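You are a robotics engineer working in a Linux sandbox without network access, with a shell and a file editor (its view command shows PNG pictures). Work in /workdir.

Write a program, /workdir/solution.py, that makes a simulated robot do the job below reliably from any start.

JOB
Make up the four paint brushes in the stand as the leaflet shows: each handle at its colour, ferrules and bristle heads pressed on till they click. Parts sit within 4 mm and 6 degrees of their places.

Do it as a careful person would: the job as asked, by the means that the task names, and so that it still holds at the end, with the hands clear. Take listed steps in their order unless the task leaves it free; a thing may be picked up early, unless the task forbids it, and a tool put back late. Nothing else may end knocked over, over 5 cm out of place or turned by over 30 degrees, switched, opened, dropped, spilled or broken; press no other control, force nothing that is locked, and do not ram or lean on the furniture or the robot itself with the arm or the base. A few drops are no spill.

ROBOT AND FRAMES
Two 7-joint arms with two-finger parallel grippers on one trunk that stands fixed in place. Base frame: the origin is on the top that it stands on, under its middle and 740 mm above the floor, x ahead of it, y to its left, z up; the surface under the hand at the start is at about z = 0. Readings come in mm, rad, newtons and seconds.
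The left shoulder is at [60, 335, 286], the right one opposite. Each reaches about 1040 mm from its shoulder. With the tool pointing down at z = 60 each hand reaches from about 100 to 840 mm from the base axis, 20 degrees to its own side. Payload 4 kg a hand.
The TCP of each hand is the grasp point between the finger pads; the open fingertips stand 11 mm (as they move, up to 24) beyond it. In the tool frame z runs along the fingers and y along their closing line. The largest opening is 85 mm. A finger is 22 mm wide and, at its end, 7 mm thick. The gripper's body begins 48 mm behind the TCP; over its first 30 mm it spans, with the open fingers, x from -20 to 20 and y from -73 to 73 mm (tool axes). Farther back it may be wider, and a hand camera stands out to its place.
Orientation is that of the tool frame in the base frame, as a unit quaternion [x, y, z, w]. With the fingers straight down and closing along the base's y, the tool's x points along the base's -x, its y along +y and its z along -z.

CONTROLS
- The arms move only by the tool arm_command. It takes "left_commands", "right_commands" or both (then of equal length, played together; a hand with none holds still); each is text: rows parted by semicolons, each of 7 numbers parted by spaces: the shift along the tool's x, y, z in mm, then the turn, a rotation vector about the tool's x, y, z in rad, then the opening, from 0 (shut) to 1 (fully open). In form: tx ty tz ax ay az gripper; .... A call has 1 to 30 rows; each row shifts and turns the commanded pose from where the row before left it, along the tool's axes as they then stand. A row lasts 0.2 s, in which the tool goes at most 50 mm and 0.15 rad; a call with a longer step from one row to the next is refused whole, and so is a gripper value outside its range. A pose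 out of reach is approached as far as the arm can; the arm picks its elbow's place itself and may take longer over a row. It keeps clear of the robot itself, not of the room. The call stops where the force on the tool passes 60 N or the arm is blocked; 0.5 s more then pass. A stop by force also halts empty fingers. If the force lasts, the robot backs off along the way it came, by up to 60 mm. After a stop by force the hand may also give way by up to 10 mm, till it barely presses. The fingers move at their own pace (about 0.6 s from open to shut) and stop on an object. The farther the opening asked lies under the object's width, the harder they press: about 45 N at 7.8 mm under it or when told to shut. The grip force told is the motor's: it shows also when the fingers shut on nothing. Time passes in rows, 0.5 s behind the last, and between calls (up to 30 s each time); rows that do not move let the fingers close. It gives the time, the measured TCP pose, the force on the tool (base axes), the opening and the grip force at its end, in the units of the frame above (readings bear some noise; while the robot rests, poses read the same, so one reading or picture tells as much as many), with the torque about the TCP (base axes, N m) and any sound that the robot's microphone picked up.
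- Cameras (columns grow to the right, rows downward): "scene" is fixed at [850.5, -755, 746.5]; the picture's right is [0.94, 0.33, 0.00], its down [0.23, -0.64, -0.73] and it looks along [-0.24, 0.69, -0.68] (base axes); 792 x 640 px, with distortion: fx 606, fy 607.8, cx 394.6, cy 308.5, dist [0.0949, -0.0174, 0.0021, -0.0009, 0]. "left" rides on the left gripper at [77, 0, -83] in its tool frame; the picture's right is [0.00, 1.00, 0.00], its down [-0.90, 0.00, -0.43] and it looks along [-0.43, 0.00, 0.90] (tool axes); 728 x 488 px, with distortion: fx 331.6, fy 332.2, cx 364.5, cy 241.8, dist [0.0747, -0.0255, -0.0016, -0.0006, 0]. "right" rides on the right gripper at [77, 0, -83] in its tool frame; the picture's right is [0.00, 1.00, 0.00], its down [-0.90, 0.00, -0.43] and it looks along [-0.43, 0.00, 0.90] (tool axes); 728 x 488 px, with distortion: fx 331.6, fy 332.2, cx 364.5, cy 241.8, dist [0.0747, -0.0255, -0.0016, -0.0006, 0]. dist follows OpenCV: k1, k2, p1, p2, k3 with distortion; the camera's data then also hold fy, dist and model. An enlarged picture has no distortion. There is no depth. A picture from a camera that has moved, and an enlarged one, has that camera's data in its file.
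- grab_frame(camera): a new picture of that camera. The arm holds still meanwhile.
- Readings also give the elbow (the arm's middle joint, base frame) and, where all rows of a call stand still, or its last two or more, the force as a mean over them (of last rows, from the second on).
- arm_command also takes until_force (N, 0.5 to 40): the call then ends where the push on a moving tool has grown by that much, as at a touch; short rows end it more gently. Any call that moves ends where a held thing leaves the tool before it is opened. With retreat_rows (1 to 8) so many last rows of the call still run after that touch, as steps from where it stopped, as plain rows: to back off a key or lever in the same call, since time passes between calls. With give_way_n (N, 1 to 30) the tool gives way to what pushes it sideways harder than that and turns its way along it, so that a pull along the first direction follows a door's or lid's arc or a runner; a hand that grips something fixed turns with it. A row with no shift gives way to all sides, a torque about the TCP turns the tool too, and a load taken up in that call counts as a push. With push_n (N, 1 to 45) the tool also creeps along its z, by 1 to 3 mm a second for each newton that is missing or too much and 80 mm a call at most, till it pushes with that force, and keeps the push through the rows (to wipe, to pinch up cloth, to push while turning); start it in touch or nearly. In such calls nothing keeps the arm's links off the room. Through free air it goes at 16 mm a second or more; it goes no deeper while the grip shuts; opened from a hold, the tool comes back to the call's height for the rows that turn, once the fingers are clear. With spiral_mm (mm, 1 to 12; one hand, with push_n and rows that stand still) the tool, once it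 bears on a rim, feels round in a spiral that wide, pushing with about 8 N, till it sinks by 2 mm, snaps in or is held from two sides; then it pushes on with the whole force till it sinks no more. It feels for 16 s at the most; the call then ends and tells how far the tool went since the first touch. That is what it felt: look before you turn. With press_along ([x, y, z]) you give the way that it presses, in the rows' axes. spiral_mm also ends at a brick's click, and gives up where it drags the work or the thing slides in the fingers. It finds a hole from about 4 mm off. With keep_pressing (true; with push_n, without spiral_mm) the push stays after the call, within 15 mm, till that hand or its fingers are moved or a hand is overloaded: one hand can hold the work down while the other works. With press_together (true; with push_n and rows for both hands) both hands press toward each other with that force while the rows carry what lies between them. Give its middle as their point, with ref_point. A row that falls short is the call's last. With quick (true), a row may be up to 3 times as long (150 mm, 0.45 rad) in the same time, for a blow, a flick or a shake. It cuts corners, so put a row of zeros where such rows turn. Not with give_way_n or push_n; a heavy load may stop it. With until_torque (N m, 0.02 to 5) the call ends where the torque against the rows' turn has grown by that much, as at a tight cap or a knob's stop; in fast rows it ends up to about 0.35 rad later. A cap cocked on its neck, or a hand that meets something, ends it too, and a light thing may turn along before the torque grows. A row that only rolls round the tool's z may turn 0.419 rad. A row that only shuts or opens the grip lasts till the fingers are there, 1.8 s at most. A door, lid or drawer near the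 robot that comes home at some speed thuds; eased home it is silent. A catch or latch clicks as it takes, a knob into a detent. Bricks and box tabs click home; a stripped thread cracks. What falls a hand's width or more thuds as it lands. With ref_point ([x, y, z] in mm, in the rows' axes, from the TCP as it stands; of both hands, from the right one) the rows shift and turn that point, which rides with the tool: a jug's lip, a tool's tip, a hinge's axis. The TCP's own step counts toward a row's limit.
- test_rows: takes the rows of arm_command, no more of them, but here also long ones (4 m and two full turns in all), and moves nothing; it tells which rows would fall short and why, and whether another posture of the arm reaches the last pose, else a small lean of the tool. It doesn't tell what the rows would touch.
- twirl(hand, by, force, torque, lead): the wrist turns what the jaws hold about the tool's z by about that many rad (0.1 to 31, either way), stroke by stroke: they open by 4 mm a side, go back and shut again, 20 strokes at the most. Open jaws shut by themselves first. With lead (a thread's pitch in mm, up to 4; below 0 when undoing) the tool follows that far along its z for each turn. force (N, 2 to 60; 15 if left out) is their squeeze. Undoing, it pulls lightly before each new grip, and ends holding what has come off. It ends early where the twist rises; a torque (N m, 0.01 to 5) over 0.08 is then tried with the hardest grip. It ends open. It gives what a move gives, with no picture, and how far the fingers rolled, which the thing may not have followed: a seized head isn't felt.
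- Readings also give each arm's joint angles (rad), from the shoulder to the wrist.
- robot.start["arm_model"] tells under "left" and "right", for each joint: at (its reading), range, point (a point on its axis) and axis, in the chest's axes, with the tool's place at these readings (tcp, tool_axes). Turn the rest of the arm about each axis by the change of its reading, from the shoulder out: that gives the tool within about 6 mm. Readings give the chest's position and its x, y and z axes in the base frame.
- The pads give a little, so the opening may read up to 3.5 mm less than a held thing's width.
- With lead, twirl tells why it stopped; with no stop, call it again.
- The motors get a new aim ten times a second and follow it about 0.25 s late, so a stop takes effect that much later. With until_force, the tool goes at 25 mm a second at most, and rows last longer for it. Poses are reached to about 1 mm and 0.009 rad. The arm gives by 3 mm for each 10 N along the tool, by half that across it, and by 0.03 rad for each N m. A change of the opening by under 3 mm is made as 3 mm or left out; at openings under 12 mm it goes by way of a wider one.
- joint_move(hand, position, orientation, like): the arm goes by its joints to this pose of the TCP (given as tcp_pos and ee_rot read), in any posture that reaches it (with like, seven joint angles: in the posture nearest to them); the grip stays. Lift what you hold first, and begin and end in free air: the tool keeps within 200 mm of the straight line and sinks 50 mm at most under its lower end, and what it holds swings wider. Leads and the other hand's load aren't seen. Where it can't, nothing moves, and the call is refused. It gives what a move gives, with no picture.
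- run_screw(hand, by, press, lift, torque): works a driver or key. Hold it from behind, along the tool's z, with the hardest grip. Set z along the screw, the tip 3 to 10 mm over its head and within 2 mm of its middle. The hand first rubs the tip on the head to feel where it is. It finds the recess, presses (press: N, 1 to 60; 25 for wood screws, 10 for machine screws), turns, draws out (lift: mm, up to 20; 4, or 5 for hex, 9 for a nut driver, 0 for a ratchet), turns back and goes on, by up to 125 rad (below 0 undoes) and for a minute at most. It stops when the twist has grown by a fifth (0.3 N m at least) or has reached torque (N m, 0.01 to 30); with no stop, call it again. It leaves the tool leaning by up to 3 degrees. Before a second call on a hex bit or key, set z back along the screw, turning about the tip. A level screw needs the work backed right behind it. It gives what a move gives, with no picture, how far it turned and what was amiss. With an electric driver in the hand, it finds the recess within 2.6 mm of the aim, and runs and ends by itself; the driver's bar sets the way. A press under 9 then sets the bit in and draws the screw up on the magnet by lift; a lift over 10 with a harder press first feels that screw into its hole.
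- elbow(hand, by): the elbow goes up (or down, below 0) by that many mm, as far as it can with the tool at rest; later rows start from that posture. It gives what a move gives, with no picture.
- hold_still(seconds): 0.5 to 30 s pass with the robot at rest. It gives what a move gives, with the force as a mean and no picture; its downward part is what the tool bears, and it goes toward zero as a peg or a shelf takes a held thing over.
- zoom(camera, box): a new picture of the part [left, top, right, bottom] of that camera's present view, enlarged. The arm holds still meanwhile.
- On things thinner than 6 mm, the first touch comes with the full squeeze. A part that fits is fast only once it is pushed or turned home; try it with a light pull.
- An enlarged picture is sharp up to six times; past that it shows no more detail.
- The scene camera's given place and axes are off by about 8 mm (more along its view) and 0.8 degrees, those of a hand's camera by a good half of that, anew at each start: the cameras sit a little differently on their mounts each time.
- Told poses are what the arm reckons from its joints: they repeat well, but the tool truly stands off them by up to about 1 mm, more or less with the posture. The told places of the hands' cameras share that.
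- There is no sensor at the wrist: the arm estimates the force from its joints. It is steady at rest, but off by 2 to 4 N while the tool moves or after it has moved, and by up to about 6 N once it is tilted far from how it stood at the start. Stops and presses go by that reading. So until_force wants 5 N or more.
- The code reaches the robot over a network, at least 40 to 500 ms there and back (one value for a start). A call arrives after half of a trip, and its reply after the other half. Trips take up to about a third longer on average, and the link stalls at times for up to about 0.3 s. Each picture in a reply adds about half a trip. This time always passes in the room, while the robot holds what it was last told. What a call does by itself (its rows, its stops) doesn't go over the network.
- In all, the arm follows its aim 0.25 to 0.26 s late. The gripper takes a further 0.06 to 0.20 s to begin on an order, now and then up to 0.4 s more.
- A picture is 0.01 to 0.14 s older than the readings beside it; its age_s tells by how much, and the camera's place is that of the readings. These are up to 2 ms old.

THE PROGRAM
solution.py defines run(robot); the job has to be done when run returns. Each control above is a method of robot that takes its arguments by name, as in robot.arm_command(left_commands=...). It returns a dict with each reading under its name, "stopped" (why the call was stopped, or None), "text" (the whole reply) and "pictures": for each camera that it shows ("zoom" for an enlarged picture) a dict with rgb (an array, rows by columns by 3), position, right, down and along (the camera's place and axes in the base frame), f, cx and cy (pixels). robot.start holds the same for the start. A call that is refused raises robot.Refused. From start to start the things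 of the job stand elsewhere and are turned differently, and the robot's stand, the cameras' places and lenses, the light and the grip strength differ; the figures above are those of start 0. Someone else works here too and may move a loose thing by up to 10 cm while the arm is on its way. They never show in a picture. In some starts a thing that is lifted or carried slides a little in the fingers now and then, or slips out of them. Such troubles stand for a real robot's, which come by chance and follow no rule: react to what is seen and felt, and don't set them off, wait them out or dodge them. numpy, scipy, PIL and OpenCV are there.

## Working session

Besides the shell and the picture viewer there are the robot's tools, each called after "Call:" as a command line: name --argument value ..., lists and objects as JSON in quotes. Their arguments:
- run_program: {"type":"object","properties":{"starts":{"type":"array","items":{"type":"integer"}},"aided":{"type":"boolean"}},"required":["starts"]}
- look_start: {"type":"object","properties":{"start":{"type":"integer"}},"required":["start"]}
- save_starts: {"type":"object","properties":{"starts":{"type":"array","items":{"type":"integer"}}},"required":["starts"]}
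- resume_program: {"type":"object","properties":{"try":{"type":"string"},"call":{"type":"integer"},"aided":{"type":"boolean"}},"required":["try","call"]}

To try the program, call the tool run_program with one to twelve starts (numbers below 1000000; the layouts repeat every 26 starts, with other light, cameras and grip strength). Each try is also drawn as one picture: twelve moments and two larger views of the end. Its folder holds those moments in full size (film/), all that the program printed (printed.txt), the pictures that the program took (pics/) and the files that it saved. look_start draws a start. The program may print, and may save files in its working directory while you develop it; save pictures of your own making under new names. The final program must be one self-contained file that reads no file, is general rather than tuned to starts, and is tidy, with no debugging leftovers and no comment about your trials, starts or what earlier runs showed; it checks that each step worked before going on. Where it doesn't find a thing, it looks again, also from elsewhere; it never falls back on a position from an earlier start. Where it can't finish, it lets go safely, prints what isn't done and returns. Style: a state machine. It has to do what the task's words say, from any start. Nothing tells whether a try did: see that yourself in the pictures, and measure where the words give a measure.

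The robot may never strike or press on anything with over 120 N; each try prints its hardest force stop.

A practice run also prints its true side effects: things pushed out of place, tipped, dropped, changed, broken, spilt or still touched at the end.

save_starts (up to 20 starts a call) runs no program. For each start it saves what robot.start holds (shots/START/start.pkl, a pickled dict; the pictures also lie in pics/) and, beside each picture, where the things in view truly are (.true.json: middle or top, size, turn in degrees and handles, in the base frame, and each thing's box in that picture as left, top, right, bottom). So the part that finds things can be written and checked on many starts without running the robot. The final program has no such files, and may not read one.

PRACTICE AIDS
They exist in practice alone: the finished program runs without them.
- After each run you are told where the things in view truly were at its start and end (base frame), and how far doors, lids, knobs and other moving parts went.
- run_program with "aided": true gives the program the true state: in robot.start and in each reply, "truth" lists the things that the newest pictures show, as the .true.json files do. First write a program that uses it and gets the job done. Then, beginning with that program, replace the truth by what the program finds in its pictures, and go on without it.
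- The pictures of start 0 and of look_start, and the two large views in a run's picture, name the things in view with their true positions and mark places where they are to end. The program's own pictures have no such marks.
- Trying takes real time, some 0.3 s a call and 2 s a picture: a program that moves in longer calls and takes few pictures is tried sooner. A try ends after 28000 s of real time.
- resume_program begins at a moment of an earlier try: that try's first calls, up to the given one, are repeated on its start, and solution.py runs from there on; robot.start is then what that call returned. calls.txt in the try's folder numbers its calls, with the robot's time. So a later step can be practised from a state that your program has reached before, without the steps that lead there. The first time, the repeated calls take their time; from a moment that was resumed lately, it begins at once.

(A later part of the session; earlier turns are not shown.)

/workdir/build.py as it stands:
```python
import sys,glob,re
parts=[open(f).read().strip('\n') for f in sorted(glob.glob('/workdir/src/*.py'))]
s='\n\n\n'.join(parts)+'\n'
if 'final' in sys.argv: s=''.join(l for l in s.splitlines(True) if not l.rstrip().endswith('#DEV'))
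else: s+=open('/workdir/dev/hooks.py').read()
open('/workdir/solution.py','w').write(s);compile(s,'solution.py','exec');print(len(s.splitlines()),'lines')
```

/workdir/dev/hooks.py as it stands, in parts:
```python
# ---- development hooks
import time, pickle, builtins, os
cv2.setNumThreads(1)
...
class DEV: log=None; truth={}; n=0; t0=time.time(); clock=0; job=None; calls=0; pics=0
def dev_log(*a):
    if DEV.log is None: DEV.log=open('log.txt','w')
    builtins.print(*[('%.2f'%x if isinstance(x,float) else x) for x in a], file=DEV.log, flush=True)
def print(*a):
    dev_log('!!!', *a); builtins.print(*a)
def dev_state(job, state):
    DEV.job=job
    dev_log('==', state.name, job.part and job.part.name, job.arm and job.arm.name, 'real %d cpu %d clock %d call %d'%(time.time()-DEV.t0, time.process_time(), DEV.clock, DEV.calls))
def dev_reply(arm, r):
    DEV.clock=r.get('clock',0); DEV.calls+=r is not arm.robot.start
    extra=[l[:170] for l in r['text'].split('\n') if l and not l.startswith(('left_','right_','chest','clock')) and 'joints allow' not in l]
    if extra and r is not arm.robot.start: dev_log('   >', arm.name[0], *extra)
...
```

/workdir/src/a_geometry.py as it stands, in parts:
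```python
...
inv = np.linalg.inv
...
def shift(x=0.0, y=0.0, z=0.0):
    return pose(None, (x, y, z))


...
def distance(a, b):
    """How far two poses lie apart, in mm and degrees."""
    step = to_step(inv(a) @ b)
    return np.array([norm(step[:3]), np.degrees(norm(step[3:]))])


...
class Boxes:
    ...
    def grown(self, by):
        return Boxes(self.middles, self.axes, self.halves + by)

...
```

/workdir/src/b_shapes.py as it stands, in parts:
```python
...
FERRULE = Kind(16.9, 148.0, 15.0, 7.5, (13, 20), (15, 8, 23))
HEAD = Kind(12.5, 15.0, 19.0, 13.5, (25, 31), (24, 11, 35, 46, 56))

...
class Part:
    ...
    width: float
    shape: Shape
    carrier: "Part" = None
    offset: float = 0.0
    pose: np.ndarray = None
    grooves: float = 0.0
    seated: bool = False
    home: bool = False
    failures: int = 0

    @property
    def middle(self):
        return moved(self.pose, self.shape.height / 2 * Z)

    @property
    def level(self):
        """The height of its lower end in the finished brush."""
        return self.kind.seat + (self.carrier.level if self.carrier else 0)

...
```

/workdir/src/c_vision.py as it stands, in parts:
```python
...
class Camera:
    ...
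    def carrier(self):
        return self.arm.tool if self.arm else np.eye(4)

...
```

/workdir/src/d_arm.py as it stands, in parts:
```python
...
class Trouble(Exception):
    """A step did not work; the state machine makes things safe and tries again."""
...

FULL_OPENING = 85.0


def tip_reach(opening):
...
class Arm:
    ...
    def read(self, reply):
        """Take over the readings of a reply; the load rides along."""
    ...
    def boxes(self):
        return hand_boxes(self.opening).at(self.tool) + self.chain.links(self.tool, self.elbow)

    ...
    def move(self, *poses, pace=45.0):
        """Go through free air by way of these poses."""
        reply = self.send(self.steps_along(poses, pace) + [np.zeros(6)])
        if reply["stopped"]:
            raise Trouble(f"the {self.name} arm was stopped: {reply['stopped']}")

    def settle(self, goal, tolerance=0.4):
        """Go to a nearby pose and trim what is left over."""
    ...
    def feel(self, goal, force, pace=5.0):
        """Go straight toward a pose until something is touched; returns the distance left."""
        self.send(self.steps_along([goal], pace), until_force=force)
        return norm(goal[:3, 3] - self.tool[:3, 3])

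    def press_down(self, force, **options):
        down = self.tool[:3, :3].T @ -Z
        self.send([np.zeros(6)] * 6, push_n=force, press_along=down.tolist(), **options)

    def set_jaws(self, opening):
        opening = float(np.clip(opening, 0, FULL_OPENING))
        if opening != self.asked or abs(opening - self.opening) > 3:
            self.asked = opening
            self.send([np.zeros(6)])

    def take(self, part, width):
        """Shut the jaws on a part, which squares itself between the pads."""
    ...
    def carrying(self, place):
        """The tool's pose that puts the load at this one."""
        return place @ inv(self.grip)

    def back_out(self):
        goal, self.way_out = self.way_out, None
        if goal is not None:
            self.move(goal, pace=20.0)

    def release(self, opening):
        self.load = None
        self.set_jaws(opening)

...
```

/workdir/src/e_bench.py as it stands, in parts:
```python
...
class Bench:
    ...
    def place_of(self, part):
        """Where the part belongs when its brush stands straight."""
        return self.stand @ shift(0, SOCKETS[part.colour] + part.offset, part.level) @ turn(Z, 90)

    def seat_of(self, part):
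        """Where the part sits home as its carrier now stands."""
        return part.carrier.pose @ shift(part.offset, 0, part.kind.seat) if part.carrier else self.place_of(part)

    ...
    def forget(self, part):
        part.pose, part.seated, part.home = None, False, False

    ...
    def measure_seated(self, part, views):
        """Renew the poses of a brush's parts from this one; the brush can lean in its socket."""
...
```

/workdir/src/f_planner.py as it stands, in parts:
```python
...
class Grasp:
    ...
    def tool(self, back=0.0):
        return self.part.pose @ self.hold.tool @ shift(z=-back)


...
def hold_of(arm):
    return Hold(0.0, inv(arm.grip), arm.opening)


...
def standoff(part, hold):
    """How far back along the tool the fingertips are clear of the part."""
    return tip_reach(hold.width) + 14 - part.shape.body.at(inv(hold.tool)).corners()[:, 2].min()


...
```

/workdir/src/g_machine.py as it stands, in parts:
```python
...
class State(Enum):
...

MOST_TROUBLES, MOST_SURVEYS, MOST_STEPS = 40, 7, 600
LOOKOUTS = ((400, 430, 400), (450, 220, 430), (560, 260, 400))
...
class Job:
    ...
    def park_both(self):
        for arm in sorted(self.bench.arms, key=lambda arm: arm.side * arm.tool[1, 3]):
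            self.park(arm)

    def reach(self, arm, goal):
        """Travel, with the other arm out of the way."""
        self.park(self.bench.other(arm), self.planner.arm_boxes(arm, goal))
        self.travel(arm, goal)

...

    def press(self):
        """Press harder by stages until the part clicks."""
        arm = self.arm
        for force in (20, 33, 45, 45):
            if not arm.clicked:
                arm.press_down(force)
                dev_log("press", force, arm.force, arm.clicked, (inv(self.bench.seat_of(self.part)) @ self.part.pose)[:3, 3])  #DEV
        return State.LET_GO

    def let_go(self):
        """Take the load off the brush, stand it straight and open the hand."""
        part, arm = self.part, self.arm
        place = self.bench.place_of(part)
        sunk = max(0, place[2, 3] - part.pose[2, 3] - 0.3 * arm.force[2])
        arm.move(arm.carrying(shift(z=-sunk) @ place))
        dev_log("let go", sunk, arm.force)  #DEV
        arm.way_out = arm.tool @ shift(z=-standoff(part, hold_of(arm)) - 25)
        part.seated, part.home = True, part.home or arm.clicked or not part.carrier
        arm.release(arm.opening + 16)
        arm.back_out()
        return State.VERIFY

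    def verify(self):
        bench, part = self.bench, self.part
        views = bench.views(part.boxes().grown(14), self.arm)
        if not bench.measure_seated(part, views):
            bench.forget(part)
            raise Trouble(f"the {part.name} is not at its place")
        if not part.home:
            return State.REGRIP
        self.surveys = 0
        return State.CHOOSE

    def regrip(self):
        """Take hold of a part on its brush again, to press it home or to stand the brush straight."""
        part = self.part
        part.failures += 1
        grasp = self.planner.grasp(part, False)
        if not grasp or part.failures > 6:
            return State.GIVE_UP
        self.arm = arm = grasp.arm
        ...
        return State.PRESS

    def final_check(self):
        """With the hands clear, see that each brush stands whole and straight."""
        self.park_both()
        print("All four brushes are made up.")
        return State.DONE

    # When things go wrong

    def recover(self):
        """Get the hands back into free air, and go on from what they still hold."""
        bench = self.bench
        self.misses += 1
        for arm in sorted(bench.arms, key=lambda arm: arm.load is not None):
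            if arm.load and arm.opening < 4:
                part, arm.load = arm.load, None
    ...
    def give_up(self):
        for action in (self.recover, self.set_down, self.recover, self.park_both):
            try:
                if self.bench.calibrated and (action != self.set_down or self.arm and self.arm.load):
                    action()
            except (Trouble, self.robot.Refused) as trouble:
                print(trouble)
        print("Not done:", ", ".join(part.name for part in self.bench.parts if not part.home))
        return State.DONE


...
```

View /workdir/runs/012_start0/film.png

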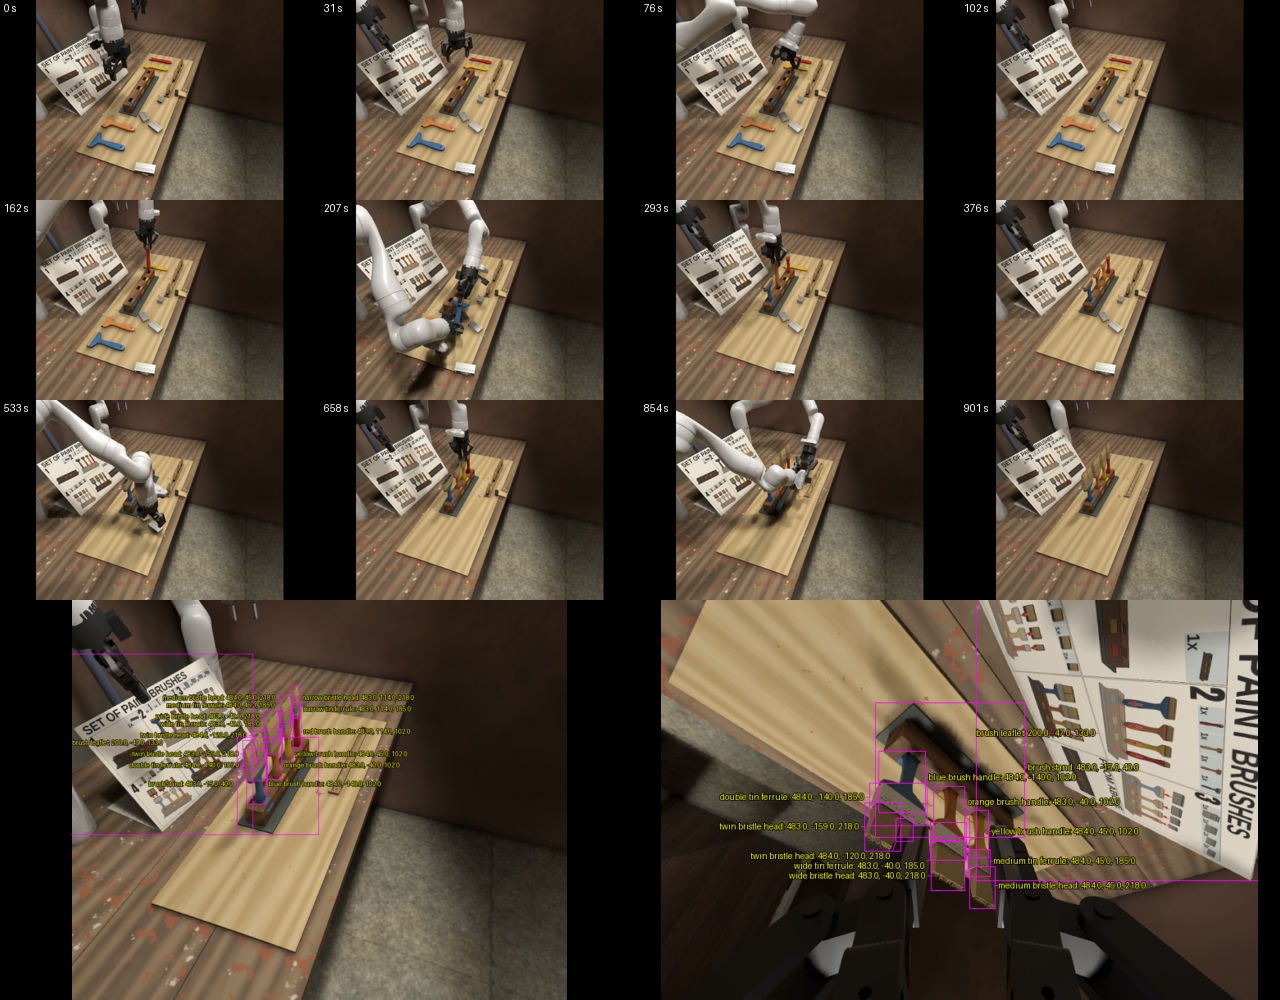

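```bash
cd /workdir; grep -v -E "^== (CARRY|CHOOSE|PICK|PRESS|INSERT|LET_GO|VERIFY|ALIGN|HAND)" runs/012_start0/log.txt | sed 's/merit/m/;s/share/s/;s/firm/f/;s/col/c/;s/at \[[^]]*\]//' | cut -c1-150
```

```text
== FIND_STAND None None real 0 cpu 0 clock 0 call 0
== CALIBRATE None None real 1 cpu 0 clock 0 call 1
   fit 1 scene brush stand m 0.89 s 0.86 f 0.83 c 0.98 seen 3974  err [-4.9 -4.8  8.6] tilt 0.4/0 
== SURVEY None None real 50 cpu 4 clock 82 call 35
   fit 2 found first twin head m 0.84 s 0.81 f 0.76 c 0.93 seen 956  err [-0.8 -1.6  0.2] tilt 106.0/106 
   fit 3 found red handle m 0.82 s 0.83 f 0.70 c 0.92 seen 805  err [1.7 1.1 0.3] tilt 89.6/90 
   fit 4 found narrow ferrule m 0.80 s 0.75 f 0.68 c 0.98 seen 473  err [-0.6 -0.7 -0.5] tilt 89.9/90 g0.1
   fit 5 found medium ferrule m 0.80 s 0.74 f 0.68 c 0.99 seen 417  err [-1.2 -0.6 -0.2] tilt 90.0/90 g0.1
   fit 6 found yellow handle m 0.79 s 0.73 f 0.69 c 0.96 seen 1182  err [1.2 0.9 0.4] tilt 89.7/90 
   fit 7 found second twin head m 0.78 s 0.80 f 0.65 c 0.88 seen 659  err [-0.2 -0.9 -0.9] tilt 0.1/0 
   fit 8 found wide ferrule m 0.78 s 0.72 f 0.62 c 0.99 seen 502  err [-1.5 -1.3 -0.3] tilt 89.8/90 g0.1
   fit 9 found orange handle m 0.77 s 0.70 f 0.65 c 0.95 seen 1277  err [-2.6  0.2  0.7] tilt 89.7/90 
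   fit 10 found double ferrule m 0.76 s 0.68 f 0.60 c 0.98 seen 405  err [-2.7 -1.6 -0.2] tilt 90.0/90 g0.1
   fit 11 found wide head m 0.72 s 0.81 f 0.60 c 0.76 seen 637  err [ 0.4 -0.4 -1. ] tilt 0.3/0 
   fit 12 found blue handle m 0.72 s 0.64 f 0.54 c 0.98 seen 975  err [-3.5  0.   0.5] tilt 89.9/90 
   fit 13 found medium head m 0.69 s 0.74 f 0.55 c 0.78 seen 565  err [ 1.1 -0.3 -1. ] tilt 0.2/0 
   fit 14 found narrow head m 0.66 s 0.69 f 0.55 c 0.74 seen 369  err [ 1.7 -0.8 -1. ] tilt 0.2/0 
== APPROACH red handle left real 77 cpu 19 clock 101 call 44
   fit 15 track red handle m 0.71 s 0.73 f 0.64 c 0.77 seen 658  err [0.2 0.7 0.7] tilt 89.7/90 
   fit 16 grip red handle m 0.56 s 0.73 f 0.57 c 0.38 seen 308  err [-1.   1.4  0.7] tilt 45.5/45 
   fit 17 grip red handle m 0.67 s 0.69 f 0.54 c 0.79 seen 439  err [-0.4 -0.4  0.1] tilt 1.0/1 
   fit 18 stand brush stand m 0.82 s 0.87 f 0.68 c 0.92 seen 1437  err [-2.   0.5  0.5] tilt 0.0/0 
   > r stopped in row 18 (right hand): the force on the tool changed by as much as was asked; the commanded pose now lies on the row's line, as far al
insert 0.65 [-0.5  0.1 -0.5]
let go 0 [ 1.1 -1.3  0.9]
   fit 19 seated red handle m 0.65 s 0.68 f 0.55 c 0.72 seen 399  err [-0.7  0.2 -0.2] tilt 0.2/0 
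== APPROACH blue handle right real 132 cpu 20 clock 176 call 83
   fit 20 track blue handle m 0.63 s 0.60 f 0.50 c 0.81 seen 731  err [-1.5  0.9  0.8] tilt 89.8/90 
   fit 21 grip blue handle m 0.64 s 0.68 f 0.50 c 0.73 seen 463  err [ 1.1 -1.4  0.8] tilt 45.8/45 
   fit 22 grip blue handle m 0.64 s 0.62 f 0.56 c 0.74 seen 538  err [ 0.6 -0.9  2. ] tilt 1.3/1 
   fit 23 stand brush stand m 0.86 s 0.89 f 0.82 c 0.89 seen 1829  err [ 1.3 -0.1 -0.2] tilt 0.1/0 
   > l stopped in row 17 (left hand): the force on the tool changed by as much as was asked; the commanded pose now lies on the row's line, as far alo
insert 1.28 [0.8 0.  1.7]
let go 0 [ 0.8 -0.2  3.9]
   fit 24 seated blue handle m 0.57 s 0.59 f 0.50 c 0.61 seen 644  err [ 0.4  0.3 -0.4] tilt 0.3/0 
== APPROACH orange handle right real 181 cpu 21 clock 234 call 121
   fit 25 track orange handle m 0.06 s 0.05 f 0.05 c 0.07 seen 681  err [-30.9  54.8   0.7] tilt 89.5/90 
   fit 26 found orange handle m 0.74 s 0.70 f 0.64 c 0.89 seen 687  err [-0.4  0.   0.9] tilt 89.6/90 
== APPROACH orange handle right real 190 cpu 22 clock 248 call 128
   fit 27 track orange handle m 0.62 s 0.63 f 0.58 c 0.66 seen 756  err [-0.7  1.1  0.6] tilt 89.5/90 
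   fit 28 grip orange handle m 0.53 s 0.71 f 0.61 c 0.27 seen 416  err [-0.1  0.2 -0.1] tilt 45.4/45 
   fit 29 grip orange handle m 0.65 s 0.72 f 0.61 c 0.62 seen 535  err [ 0.4 -0.9  0.2] tilt 0.1/1 
   fit 30 stand brush stand m 0.87 s 0.88 f 0.80 c 0.94 seen 1470  err [ 0.3 -0.1 -0.1] tilt 0.1/0 
   > l stopped in row 17 (left hand): the force on the tool changed by as much as was asked; the commanded pose now lies on the row's line, as far alo
insert 0.40 [-0.6 -0.6  2.4]
let go 0 [ 0.2 -2.6  1.5]
   fit 31 seated orange handle m 0.58 s 0.62 f 0.49 c 0.62 seen 578  err [ 0.3  0.  -0.5] tilt 0.1/0 
== APPROACH yellow handle left real 235 cpu 23 clock 303 call 163
   fit 32 track yellow handle m 0.71 s 0.70 f 0.63 c 0.80 seen 695  err [0.1 0.8 0.7] tilt 89.6/90 
   fit 33 grip yellow handle m 0.59 s 0.71 f 0.62 c 0.42 seen 372  err [-0.4  1.9  0.2] tilt 45.9/45 
   fit 34 grip yellow handle m 0.68 s 0.69 f 0.52 c 0.84 seen 498  err [-0.4 -0.6  0.4] tilt 0.6/1 
   fit 35 stand brush stand m 0.82 s 0.87 f 0.72 c 0.89 seen 1392  err [-1.3  0.4  0.5] tilt 0.0/0 
   > r stopped in row 17 (right hand): the force on the tool changed by as much as was asked; the commanded pose now lies on the row's line, as far al
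insert 0.25 [-0.2 -0.9 -0.7]
let go 0 [ 0.1 -0.2 -1.7]
   fit 36 seated yellow handle m 0.63 s 0.59 f 0.43 c 0.85 seen 506  err [-0.4  0.3 -0.6] tilt 0.4/0 
== APPROACH narrow ferrule left real 293 cpu 30 clock 362 call 201
   fit 37 track narrow ferrule m 0.72 s 0.69 f 0.58 c 0.88 seen 211  err [ 0.1 -0.1 -0.4] tilt 90.1/90 g3.1
   fit 38 grip narrow ferrule m 0.63 s 0.66 f 0.50 c 0.72 seen 183  err [-0.4 -0.1  1.4] tilt 46.1/45 g4.9
   fit 39 grip narrow ferrule m 0.52 s 0.60 f 0.46 c 0.51 seen 142  err [0.1 0.3 0.8] tilt 0.5/1 g5.9
   fit 40 seated red handle m 0.66 s 0.63 f 0.55 c 0.79 seen 327  err [-0.6 -0.8 -0.4] tilt 0.2/0 
   > r stopped in row 9 (right hand): the force on the tool changed by as much as was asked; the commanded pose now lies on the row's line, as far alo
insert 1.53 [-0.8  0.5  0.6]
press 20 [-1.3 -2.1 19.9] False [ 1.9 -2.1  1.1]
   > r heard: snap
press 33 [-3.4 -2.2 33.2] True [ 3.  -2.9 -0.3]
let go 0 [-0.9 -1.  29.9]
   fit 41 seated narrow ferrule m 0.63 s 0.74 f 0.62 c 0.52 seen 151  err [-0.9 -0.7  0.3] tilt 0.2/0 g5.9
== APPROACH double ferrule right real 360 cpu 35 clock 442 call 244
   fit 42 track double ferrule m 0.68 s 0.74 f 0.48 c 0.97 seen 281  err [0.1 0.1 1. ] tilt 90.3/90 g1.7
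   fit 43 grip double ferrule m 0.50 s 0.61 f 0.52 c 0.37 seen 415  err [-0.1  0.   0.2] tilt 45.2/45 g3.6
   fit 44 grip double ferrule m 0.65 s 0.70 f 0.64 c 0.62 seen 236  err [ 0.3 -0.2  1.7] tilt 0.5/0 g4.6
   fit 45 seated blue handle m 0.53 s 0.50 f 0.42 c 0.66 seen 537  err [-0.7  0.5  0.2] tilt 1.0/0 
   > l stopped in row 8 (left hand): the force on the tool changed by as much as was asked; the commanded pose now lies on the row's line, as far alon
insert 2.20 [-1.  -1.5  2.4]
press 20 [-1.4  0.  19.8] False [-1.3 -1.1  1.9]
press 33 [-2.1  0.9 33.3] False [-3.1 -1.9  1.2]
   > l heard: snap
press 45 [-3.   1.8 44.2] True [-4.2 -2.7 -0. ]
let go 0 [ 0.9 -1.  42.7]
   fit 46 seated double ferrule m 0.65 s 0.68 f 0.63 c 0.63 seen 248  err [0.2 0.2 1. ] tilt 1.1/1 g5.4
== APPROACH wide ferrule right real 425 cpu 39 clock 516 call 285
   fit 47 track wide ferrule m 0.72 s 0.68 f 0.60 c 0.90 seen 315  err [-0.7 -0.1 -0.6] tilt 90.1/90 g2.8
   fit 48 grip wide ferrule m 0.53 s 0.63 f 0.42 c 0.52 seen 366  err [-0.4 -0.1 -0.5] tilt 47.5/49 g4.7
   fit 49 grip wide ferrule m 0.64 s 0.64 f 0.59 c 0.70 seen 208  err [ 0.9 -0.7  0.3] tilt 0.8/1 g5.6
   fit 50 seated orange handle m 0.58 s 0.59 f 0.49 c 0.65 seen 474  err [ 0.1 -0.7  0.1] tilt 0.4/0 
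   > l stopped in row 8 (left hand): the force on the tool changed by as much as was asked; the commanded pose now lies on the row's line, as far alon
insert 1.01 [ 0.6 -0.7  2. ]
press 20 [-0.1  0.1 19.7] False [-1.2 -1.8  0.5]
   > l heard: snap
press 33 [-1.1  1.8 33.7] True [-2.  -2.2 -0.4]
let go 0 [ 1.5  0.2 32.7]
   fit 51 seated wide ferrule m 0.68 s 0.72 f 0.64 c 0.67 seen 233  err [-0.4 -0.3  0.4] tilt 0.3/0 g6.5
== APPROACH medium ferrule right real 488 cpu 42 clock 593 call 327
   fit 52 track medium ferrule m 0.71 s 0.69 f 0.61 c 0.82 seen 283  err [ 0.   0.  -0.3] tilt 90.0/90 g2.8
   fit 53 grip medium ferrule m 0.68 s 0.68 f 0.53 c 0.82 seen 273  err [-0.2  0.5  0.3] tilt 42.0/41 g4.5
   fit 54 grip medium ferrule m 0.64 s 0.66 f 0.58 c 0.68 seen 183  err [ 0.3 -0.1  0.4] tilt 0.9/1 g5.5
   fit 55 seated yellow handle m 0.64 s 0.58 f 0.52 c 0.82 seen 423  err [ 0.3  0.3 -0.3] tilt 0.4/0 
   > l stopped in row 9 (left hand): the force on the tool changed by as much as was asked; the commanded pose now lies on the row's line, as far alon
insert 1.03 [-0.7 -0.2  2.3]
press 20 [-2.5  1.1 20.9] False [-1.1 -0.6  0.9]
   > l heard: snap
press 33 [-4.5  1.9 31.5] True [-1.4 -2.5 -0.7]
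let go 0 [-0.3  0.6 28.8]
   fit 56 seated medium ferrule m 0.68 s 0.72 f 0.62 c 0.70 seen 219  err [-0.2  0.5  0.1] tilt 0.2/0 g6.2
== APPROACH wide head left real 541 cpu 43 clock 661 call 369
   fit 57 track wide head m 0.76 s 0.80 f 0.61 c 0.88 seen 430  err [ 0.5  0.2 -1. ] tilt 0.1/0 
   fit 58 grip wide head m 0.68 s 0.76 f 0.62 c 0.67 seen 311  err [ 0.3 -1.2  0.6] tilt 0.2/0 
   fit 59 seated wide ferrule m 0.60 s 0.70 f 0.62 c 0.49 seen 248  err [ 0.3 -0.6 -0. ] tilt 0.6/0 g6.5
   > l stopped in row 8 (left hand): the force on the tool changed by as much as was asked; the commanded pose now lies on the row's line, as far alon
insert 6.97 [-0.3 -1.3 -0.2]
   > l heard: snap
press 20 [-0.2 -0.3 16.3] True [-1.1 -1.5  1.7]
let go 0 [ 0.2  0.9 17.1]
   fit 60 seated wide head m 0.65 s 0.69 f 0.60 c 0.65 seen 294  err [ 0.1  0.8 -0.9] tilt 0.4/0 
== APPROACH medium head left real 573 cpu 44 clock 699 call 399
   fit 61 track medium head m 0.76 s 0.82 f 0.60 c 0.85 seen 393  err [-0.2 -0.1 -0.9] tilt 0.1/0 
   fit 62 grip medium head m 0.68 s 0.78 f 0.62 c 0.63 seen 277  err [ 0.6 -0.8 -0. ] tilt 0.1/0 
   fit 63 seated medium ferrule m 0.70 s 0.70 f 0.61 c 0.80 seen 205  err [ 0.2  0.3 -0.1] tilt 0.4/0 g6.2
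   > l stopped in row 6 (left hand): the force on the tool changed by as much as was asked; the commanded pose now lies on the row's line, as far alon
insert 12.80 [ 1.2 -1.3 -2.3]
press 20 [-1.6 -0.4 18.6] False [-1.8 -2.1  5.4]
   > l heard: snap
press 33 [-3.6  0.4 33.4] True [-2.1 -3.1  1.1]
let go 0 [-1.2 -0.5 32.2]
   fit 64 seated medium head m 0.60 s 0.67 f 0.49 c 0.65 seen 283  err [ 0.7  0.5 -0.9] tilt 0.4/0 
== APPROACH narrow head left real 610 cpu 45 clock 742 call 427
   fit 65 track narrow head m 0.72 s 0.74 f 0.52 c 0.90 seen 285  err [-0.1 -0.5 -1. ] tilt 0.1/0 
   fit 66 grip narrow head m 0.68 s 0.81 f 0.68 c 0.56 seen 227  err [ 0.  -0.  -0.1] tilt 0.4/0 
   fit 67 seated narrow ferrule m 0.74 s 0.72 f 0.62 c 0.87 seen 152  err [ 0.3  0.  -0.3] tilt 0.3/0 g5.9
   > l stopped in row 8 (left hand): the force on the tool changed by as much as was asked; the commanded pose now lies on the row's line, as far alon
insert 6.41 [0.  0.8 1.6]
   > l heard: snap
press 20 [ 0.2  0.5 18.7] True [-1.1 -2.   1.1]
let go 0 [ 1.7 -1.2 19.4]
   fit 68 seated narrow head m 0.63 s 0.71 f 0.58 c 0.61 seen 241  err [ 0.5  0.7 -1.1] tilt 0.2/0 
== APPROACH second twin head left real 641 cpu 45 clock 781 call 452
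   fit 69 track second twin head m 0.78 s 0.81 f 0.62 c 0.92 seen 336  err [-0.3 -0.7 -0.9] tilt 0.2/0 
   fit 70 grip second twin head m 0.63 s 0.74 f 0.58 c 0.57 seen 271  err [-0.1 -0.9  1.1] tilt 0.4/1 
   fit 71 seated double ferrule m 0.63 s 0.74 f 0.63 c 0.52 seen 307  err [ 0.  -0.9  0.3] tilt 0.8/0 g5.4
   > l stopped in row 7 (left hand): the force on the tool changed by as much as was asked; the commanded pose now lies on the row's line, as far alon
insert 12.11 [-0.6 -0.3 -0.1]
press 20 [-1.3  1.4 17.3] False [-0.7 -2.4  6.1]
   > l heard: snap
press 33 [-2.7  4.6 32.3] True [-1.  -2.7  0.9]
let go 0 [ 0.5  3.1 32.5]
   fit 72 seated second twin head m 0.67 s 0.76 f 0.60 c 0.66 seen 279  err [ 0.2  0.2 -0.5] tilt 0.5/0 
== APPROACH first twin head left real 677 cpu 46 clock 824 call 480
   fit 73 track first twin head m 0.77 s 0.88 f 0.74 c 0.69 seen 440  err [-0.7 -0.1  0.8] tilt 106.0/106 
   fit 74 grip first twin head m 0.80 s 0.81 f 0.69 c 0.89 seen 312  err [0.3 1.4 0.5] tilt 56.9/57 
   fit 75 grip first twin head m 0.67 s 0.76 f 0.61 c 0.63 seen 272  err [0.  0.6 0.9] tilt 0.4/0 
   fit 76 seated double ferrule m 0.57 s 0.66 f 0.59 c 0.44 seen 258  err [-0.2 -0.1  0.7] tilt 0.8/0 g5.4
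   > r stopped in row 6 (right hand): the force on the tool changed by as much as was asked; the commanded pose now lies on the row's line, as far alo
insert 12.93 [-0.4 -0.3  0.9]
press 20 [-2.2 -1.9 18.5] False [-0.2 -2.   5.2]
   > r heard: snap
press 33 [-1.9 -2.9 33.1] True [ 0.6 -2.9  0.6]
let go 0 [-0.5 -3.5 34.2]
   fit 77 seated first twin head m 0.67 s 0.78 f 0.64 c 0.58 seen 273  err [-0.6 -0.3 -0.7] tilt 0.5/0 
== FINAL_CHECK first twin head right real 739 cpu 47 clock 893 call 521
!!! All four brushes are made up.
```

```bash
cd /workdir && python - <<'E'
p='/workdir/src/b_shapes.py';s=open(p).read()
s=s.replace("19.0, 13.5,","19.0, 16.0,")
s=s.replace('''    failures: int = 0
''','''    failures: int = 0
    regrips: int = 0
''')
open(p,'w').write(s)
p='/workdir/src/d_arm.py';s=open(p).read()
s=s.replace('''    def set_jaws(''','''    def ease_off(self):
        """Take back a downward push, under which the arm has given way."""
        for _ in range(3):
            if self.force[2] > 7:
                self.move(shift(z=GIVE * (self.force[2] - 5)) @ self.tool, pace=5.0)
                dev_log("ease", self.force, self.tool[:3, 3])  #DEV

    def set_jaws(''').replace("FULL_OPENING = 85.0\n","FULL_OPENING = 85.0\nGIVE = 0.3  # mm for each newton along the tool\n")
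open(p,'w').write(s)
p='/workdir/src/g_machine.py';s=open(p).read()
a=s.index("    def press(self):");b=s.index("    # When things go wrong")
s=s[:a]+'''    def press(self):
        """Press harder by stages until the part clicks."""
        arm = self.arm
        for force in (20, 33, 45, 45):
            if not arm.clicked:
                arm.press_down(force)
                dev_log("press", force, arm.force, arm.clicked, (inv(self.bench.seat_of(self.part)) @ self.part.pose)[:3, 3], arm.tool[:3, 3])  #DEV
        for _ in range(3):
            if not arm.clicked and arm.force[2] < 53:
                arm.move(shift(z=-4 * GIVE) @ arm.tool)
                dev_log("harder", arm.force, arm.clicked)  #DEV
        return State.LET_GO

    def let_go(self):
        """Take the load off the brush, stand it straight and open the hand."""
        part, arm = self.part, self.arm
        arm.ease_off()
        place = self.bench.place_of(part)
        arm.move(arm.carrying(shift(z=(part.pose - place)[2, 3]) @ place))
        dev_log("let go", arm.force, arm.tool[:3, 3])  #DEV
        arm.way_out = arm.tool @ shift(z=-standoff(part, hold_of(arm)) - 25)
        part.seated, part.home = True, arm.clicked or not part.carrier
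        arm.release(arm.opening + 16)
        arm.back_out()
        return State.VERIFY

    def verify(self):
        bench, part = self.bench, self.part
        if not bench.measure_seated(part, bench.views(part.boxes().grown(14), self.arm)):
            bench.forget(part)
            raise Trouble(f"the {part.name} is not at its place")
        self.surveys = 0
        return State.CHOOSE if part.home or part.regrips >= MOST_REGRIPS else State.REGRIP

    def regrip(self):
        """Take hold of a part on its brush again, to press it home or to stand the brush straight."""
        part = self.part
        part.regrips += 1
        grasp = self.planner.grasp(part, False)
        if not grasp:
            raise Trouble(f"no room to take hold of the {part.name} again")
        self.arm = arm = grasp.arm
        arm.set_jaws(grasp.opening)
        self.reach(arm, grasp.tool(grasp.standoff + 25))
        arm.way_out = arm.tool
        arm.settle(grasp.tool(grasp.standoff - 4))
        arm.feel(grasp.tool(), 8)
        arm.take(part, grasp.hold.width)
        arm.clicked = part.home
        return State.PRESS

    def final_check(self):
        """With the hands clear, see that each brush stands whole and straight."""
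        bench = self.bench
        self.park_both()
        for self.part in bench.parts:
            part = self.part
            if part.kind is HEAD:
                views = bench.views((part.boxes() + part.carrier.boxes()).grown(12), count=3)
                if not bench.measure_seated(part, views):
                    bench.forget(part)
                    return State.SURVEY
                if (distance(part.pose, bench.place_of(part)) > (2.4, 4)).any() and part.regrips < MOST_REGRIPS:
                    return State.REGRIP
        self.report()
        return State.DONE

    def report(self):
        undone = [part.name for part in self.bench.parts if not part.home]
        print("Not home: " + ", ".join(undone) if undone else "All four brushes are made up.")

'''+s[b:]
s=s.replace('''        print("Not done:", ", ".join(part.name for part in self.bench.parts if not part.home))
''','''        self.report()
''').replace("MOST_TROUBLES, MOST_SURVEYS, MOST_STEPS = 40, 7, 600","MOST_TROUBLES, MOST_SURVEYS, MOST_REGRIPS, MOST_STEPS = 25, 5, 2, 400")
open(p,'w').write(s)
p='/workdir/dev/hooks.py';s=open(p).read()
s=s.replace("import time, pickle, builtins, os","import time, pickle, builtins, os, resource").replace("call %d'%(time.time()-DEV.t0, time.process_time(), DEV.clock, DEV.calls))","call %d rss %d'%(time.time()-DEV.t0, time.process_time(), DEV.clock, DEV.calls, resource.getrusage(0).ru_maxrss/1024))")
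s=s.replace("and 'joints allow' not in l]","and 'joints allow' not in l and 'as much as was asked' not in l]")
open(p,'w').write(s)
E
python build.py; free -m; df -h /workdir | tail -1; du -sh runs/012_start0
```

```text
2039 lines
               total        used        free      shared  buff/cache   available
Mem:            3984         344        3571          13         289        3640
Swap:              0           0           0
/dev/vda        252G  2.2G   79G   3% /
84M	runs/012_start0
```

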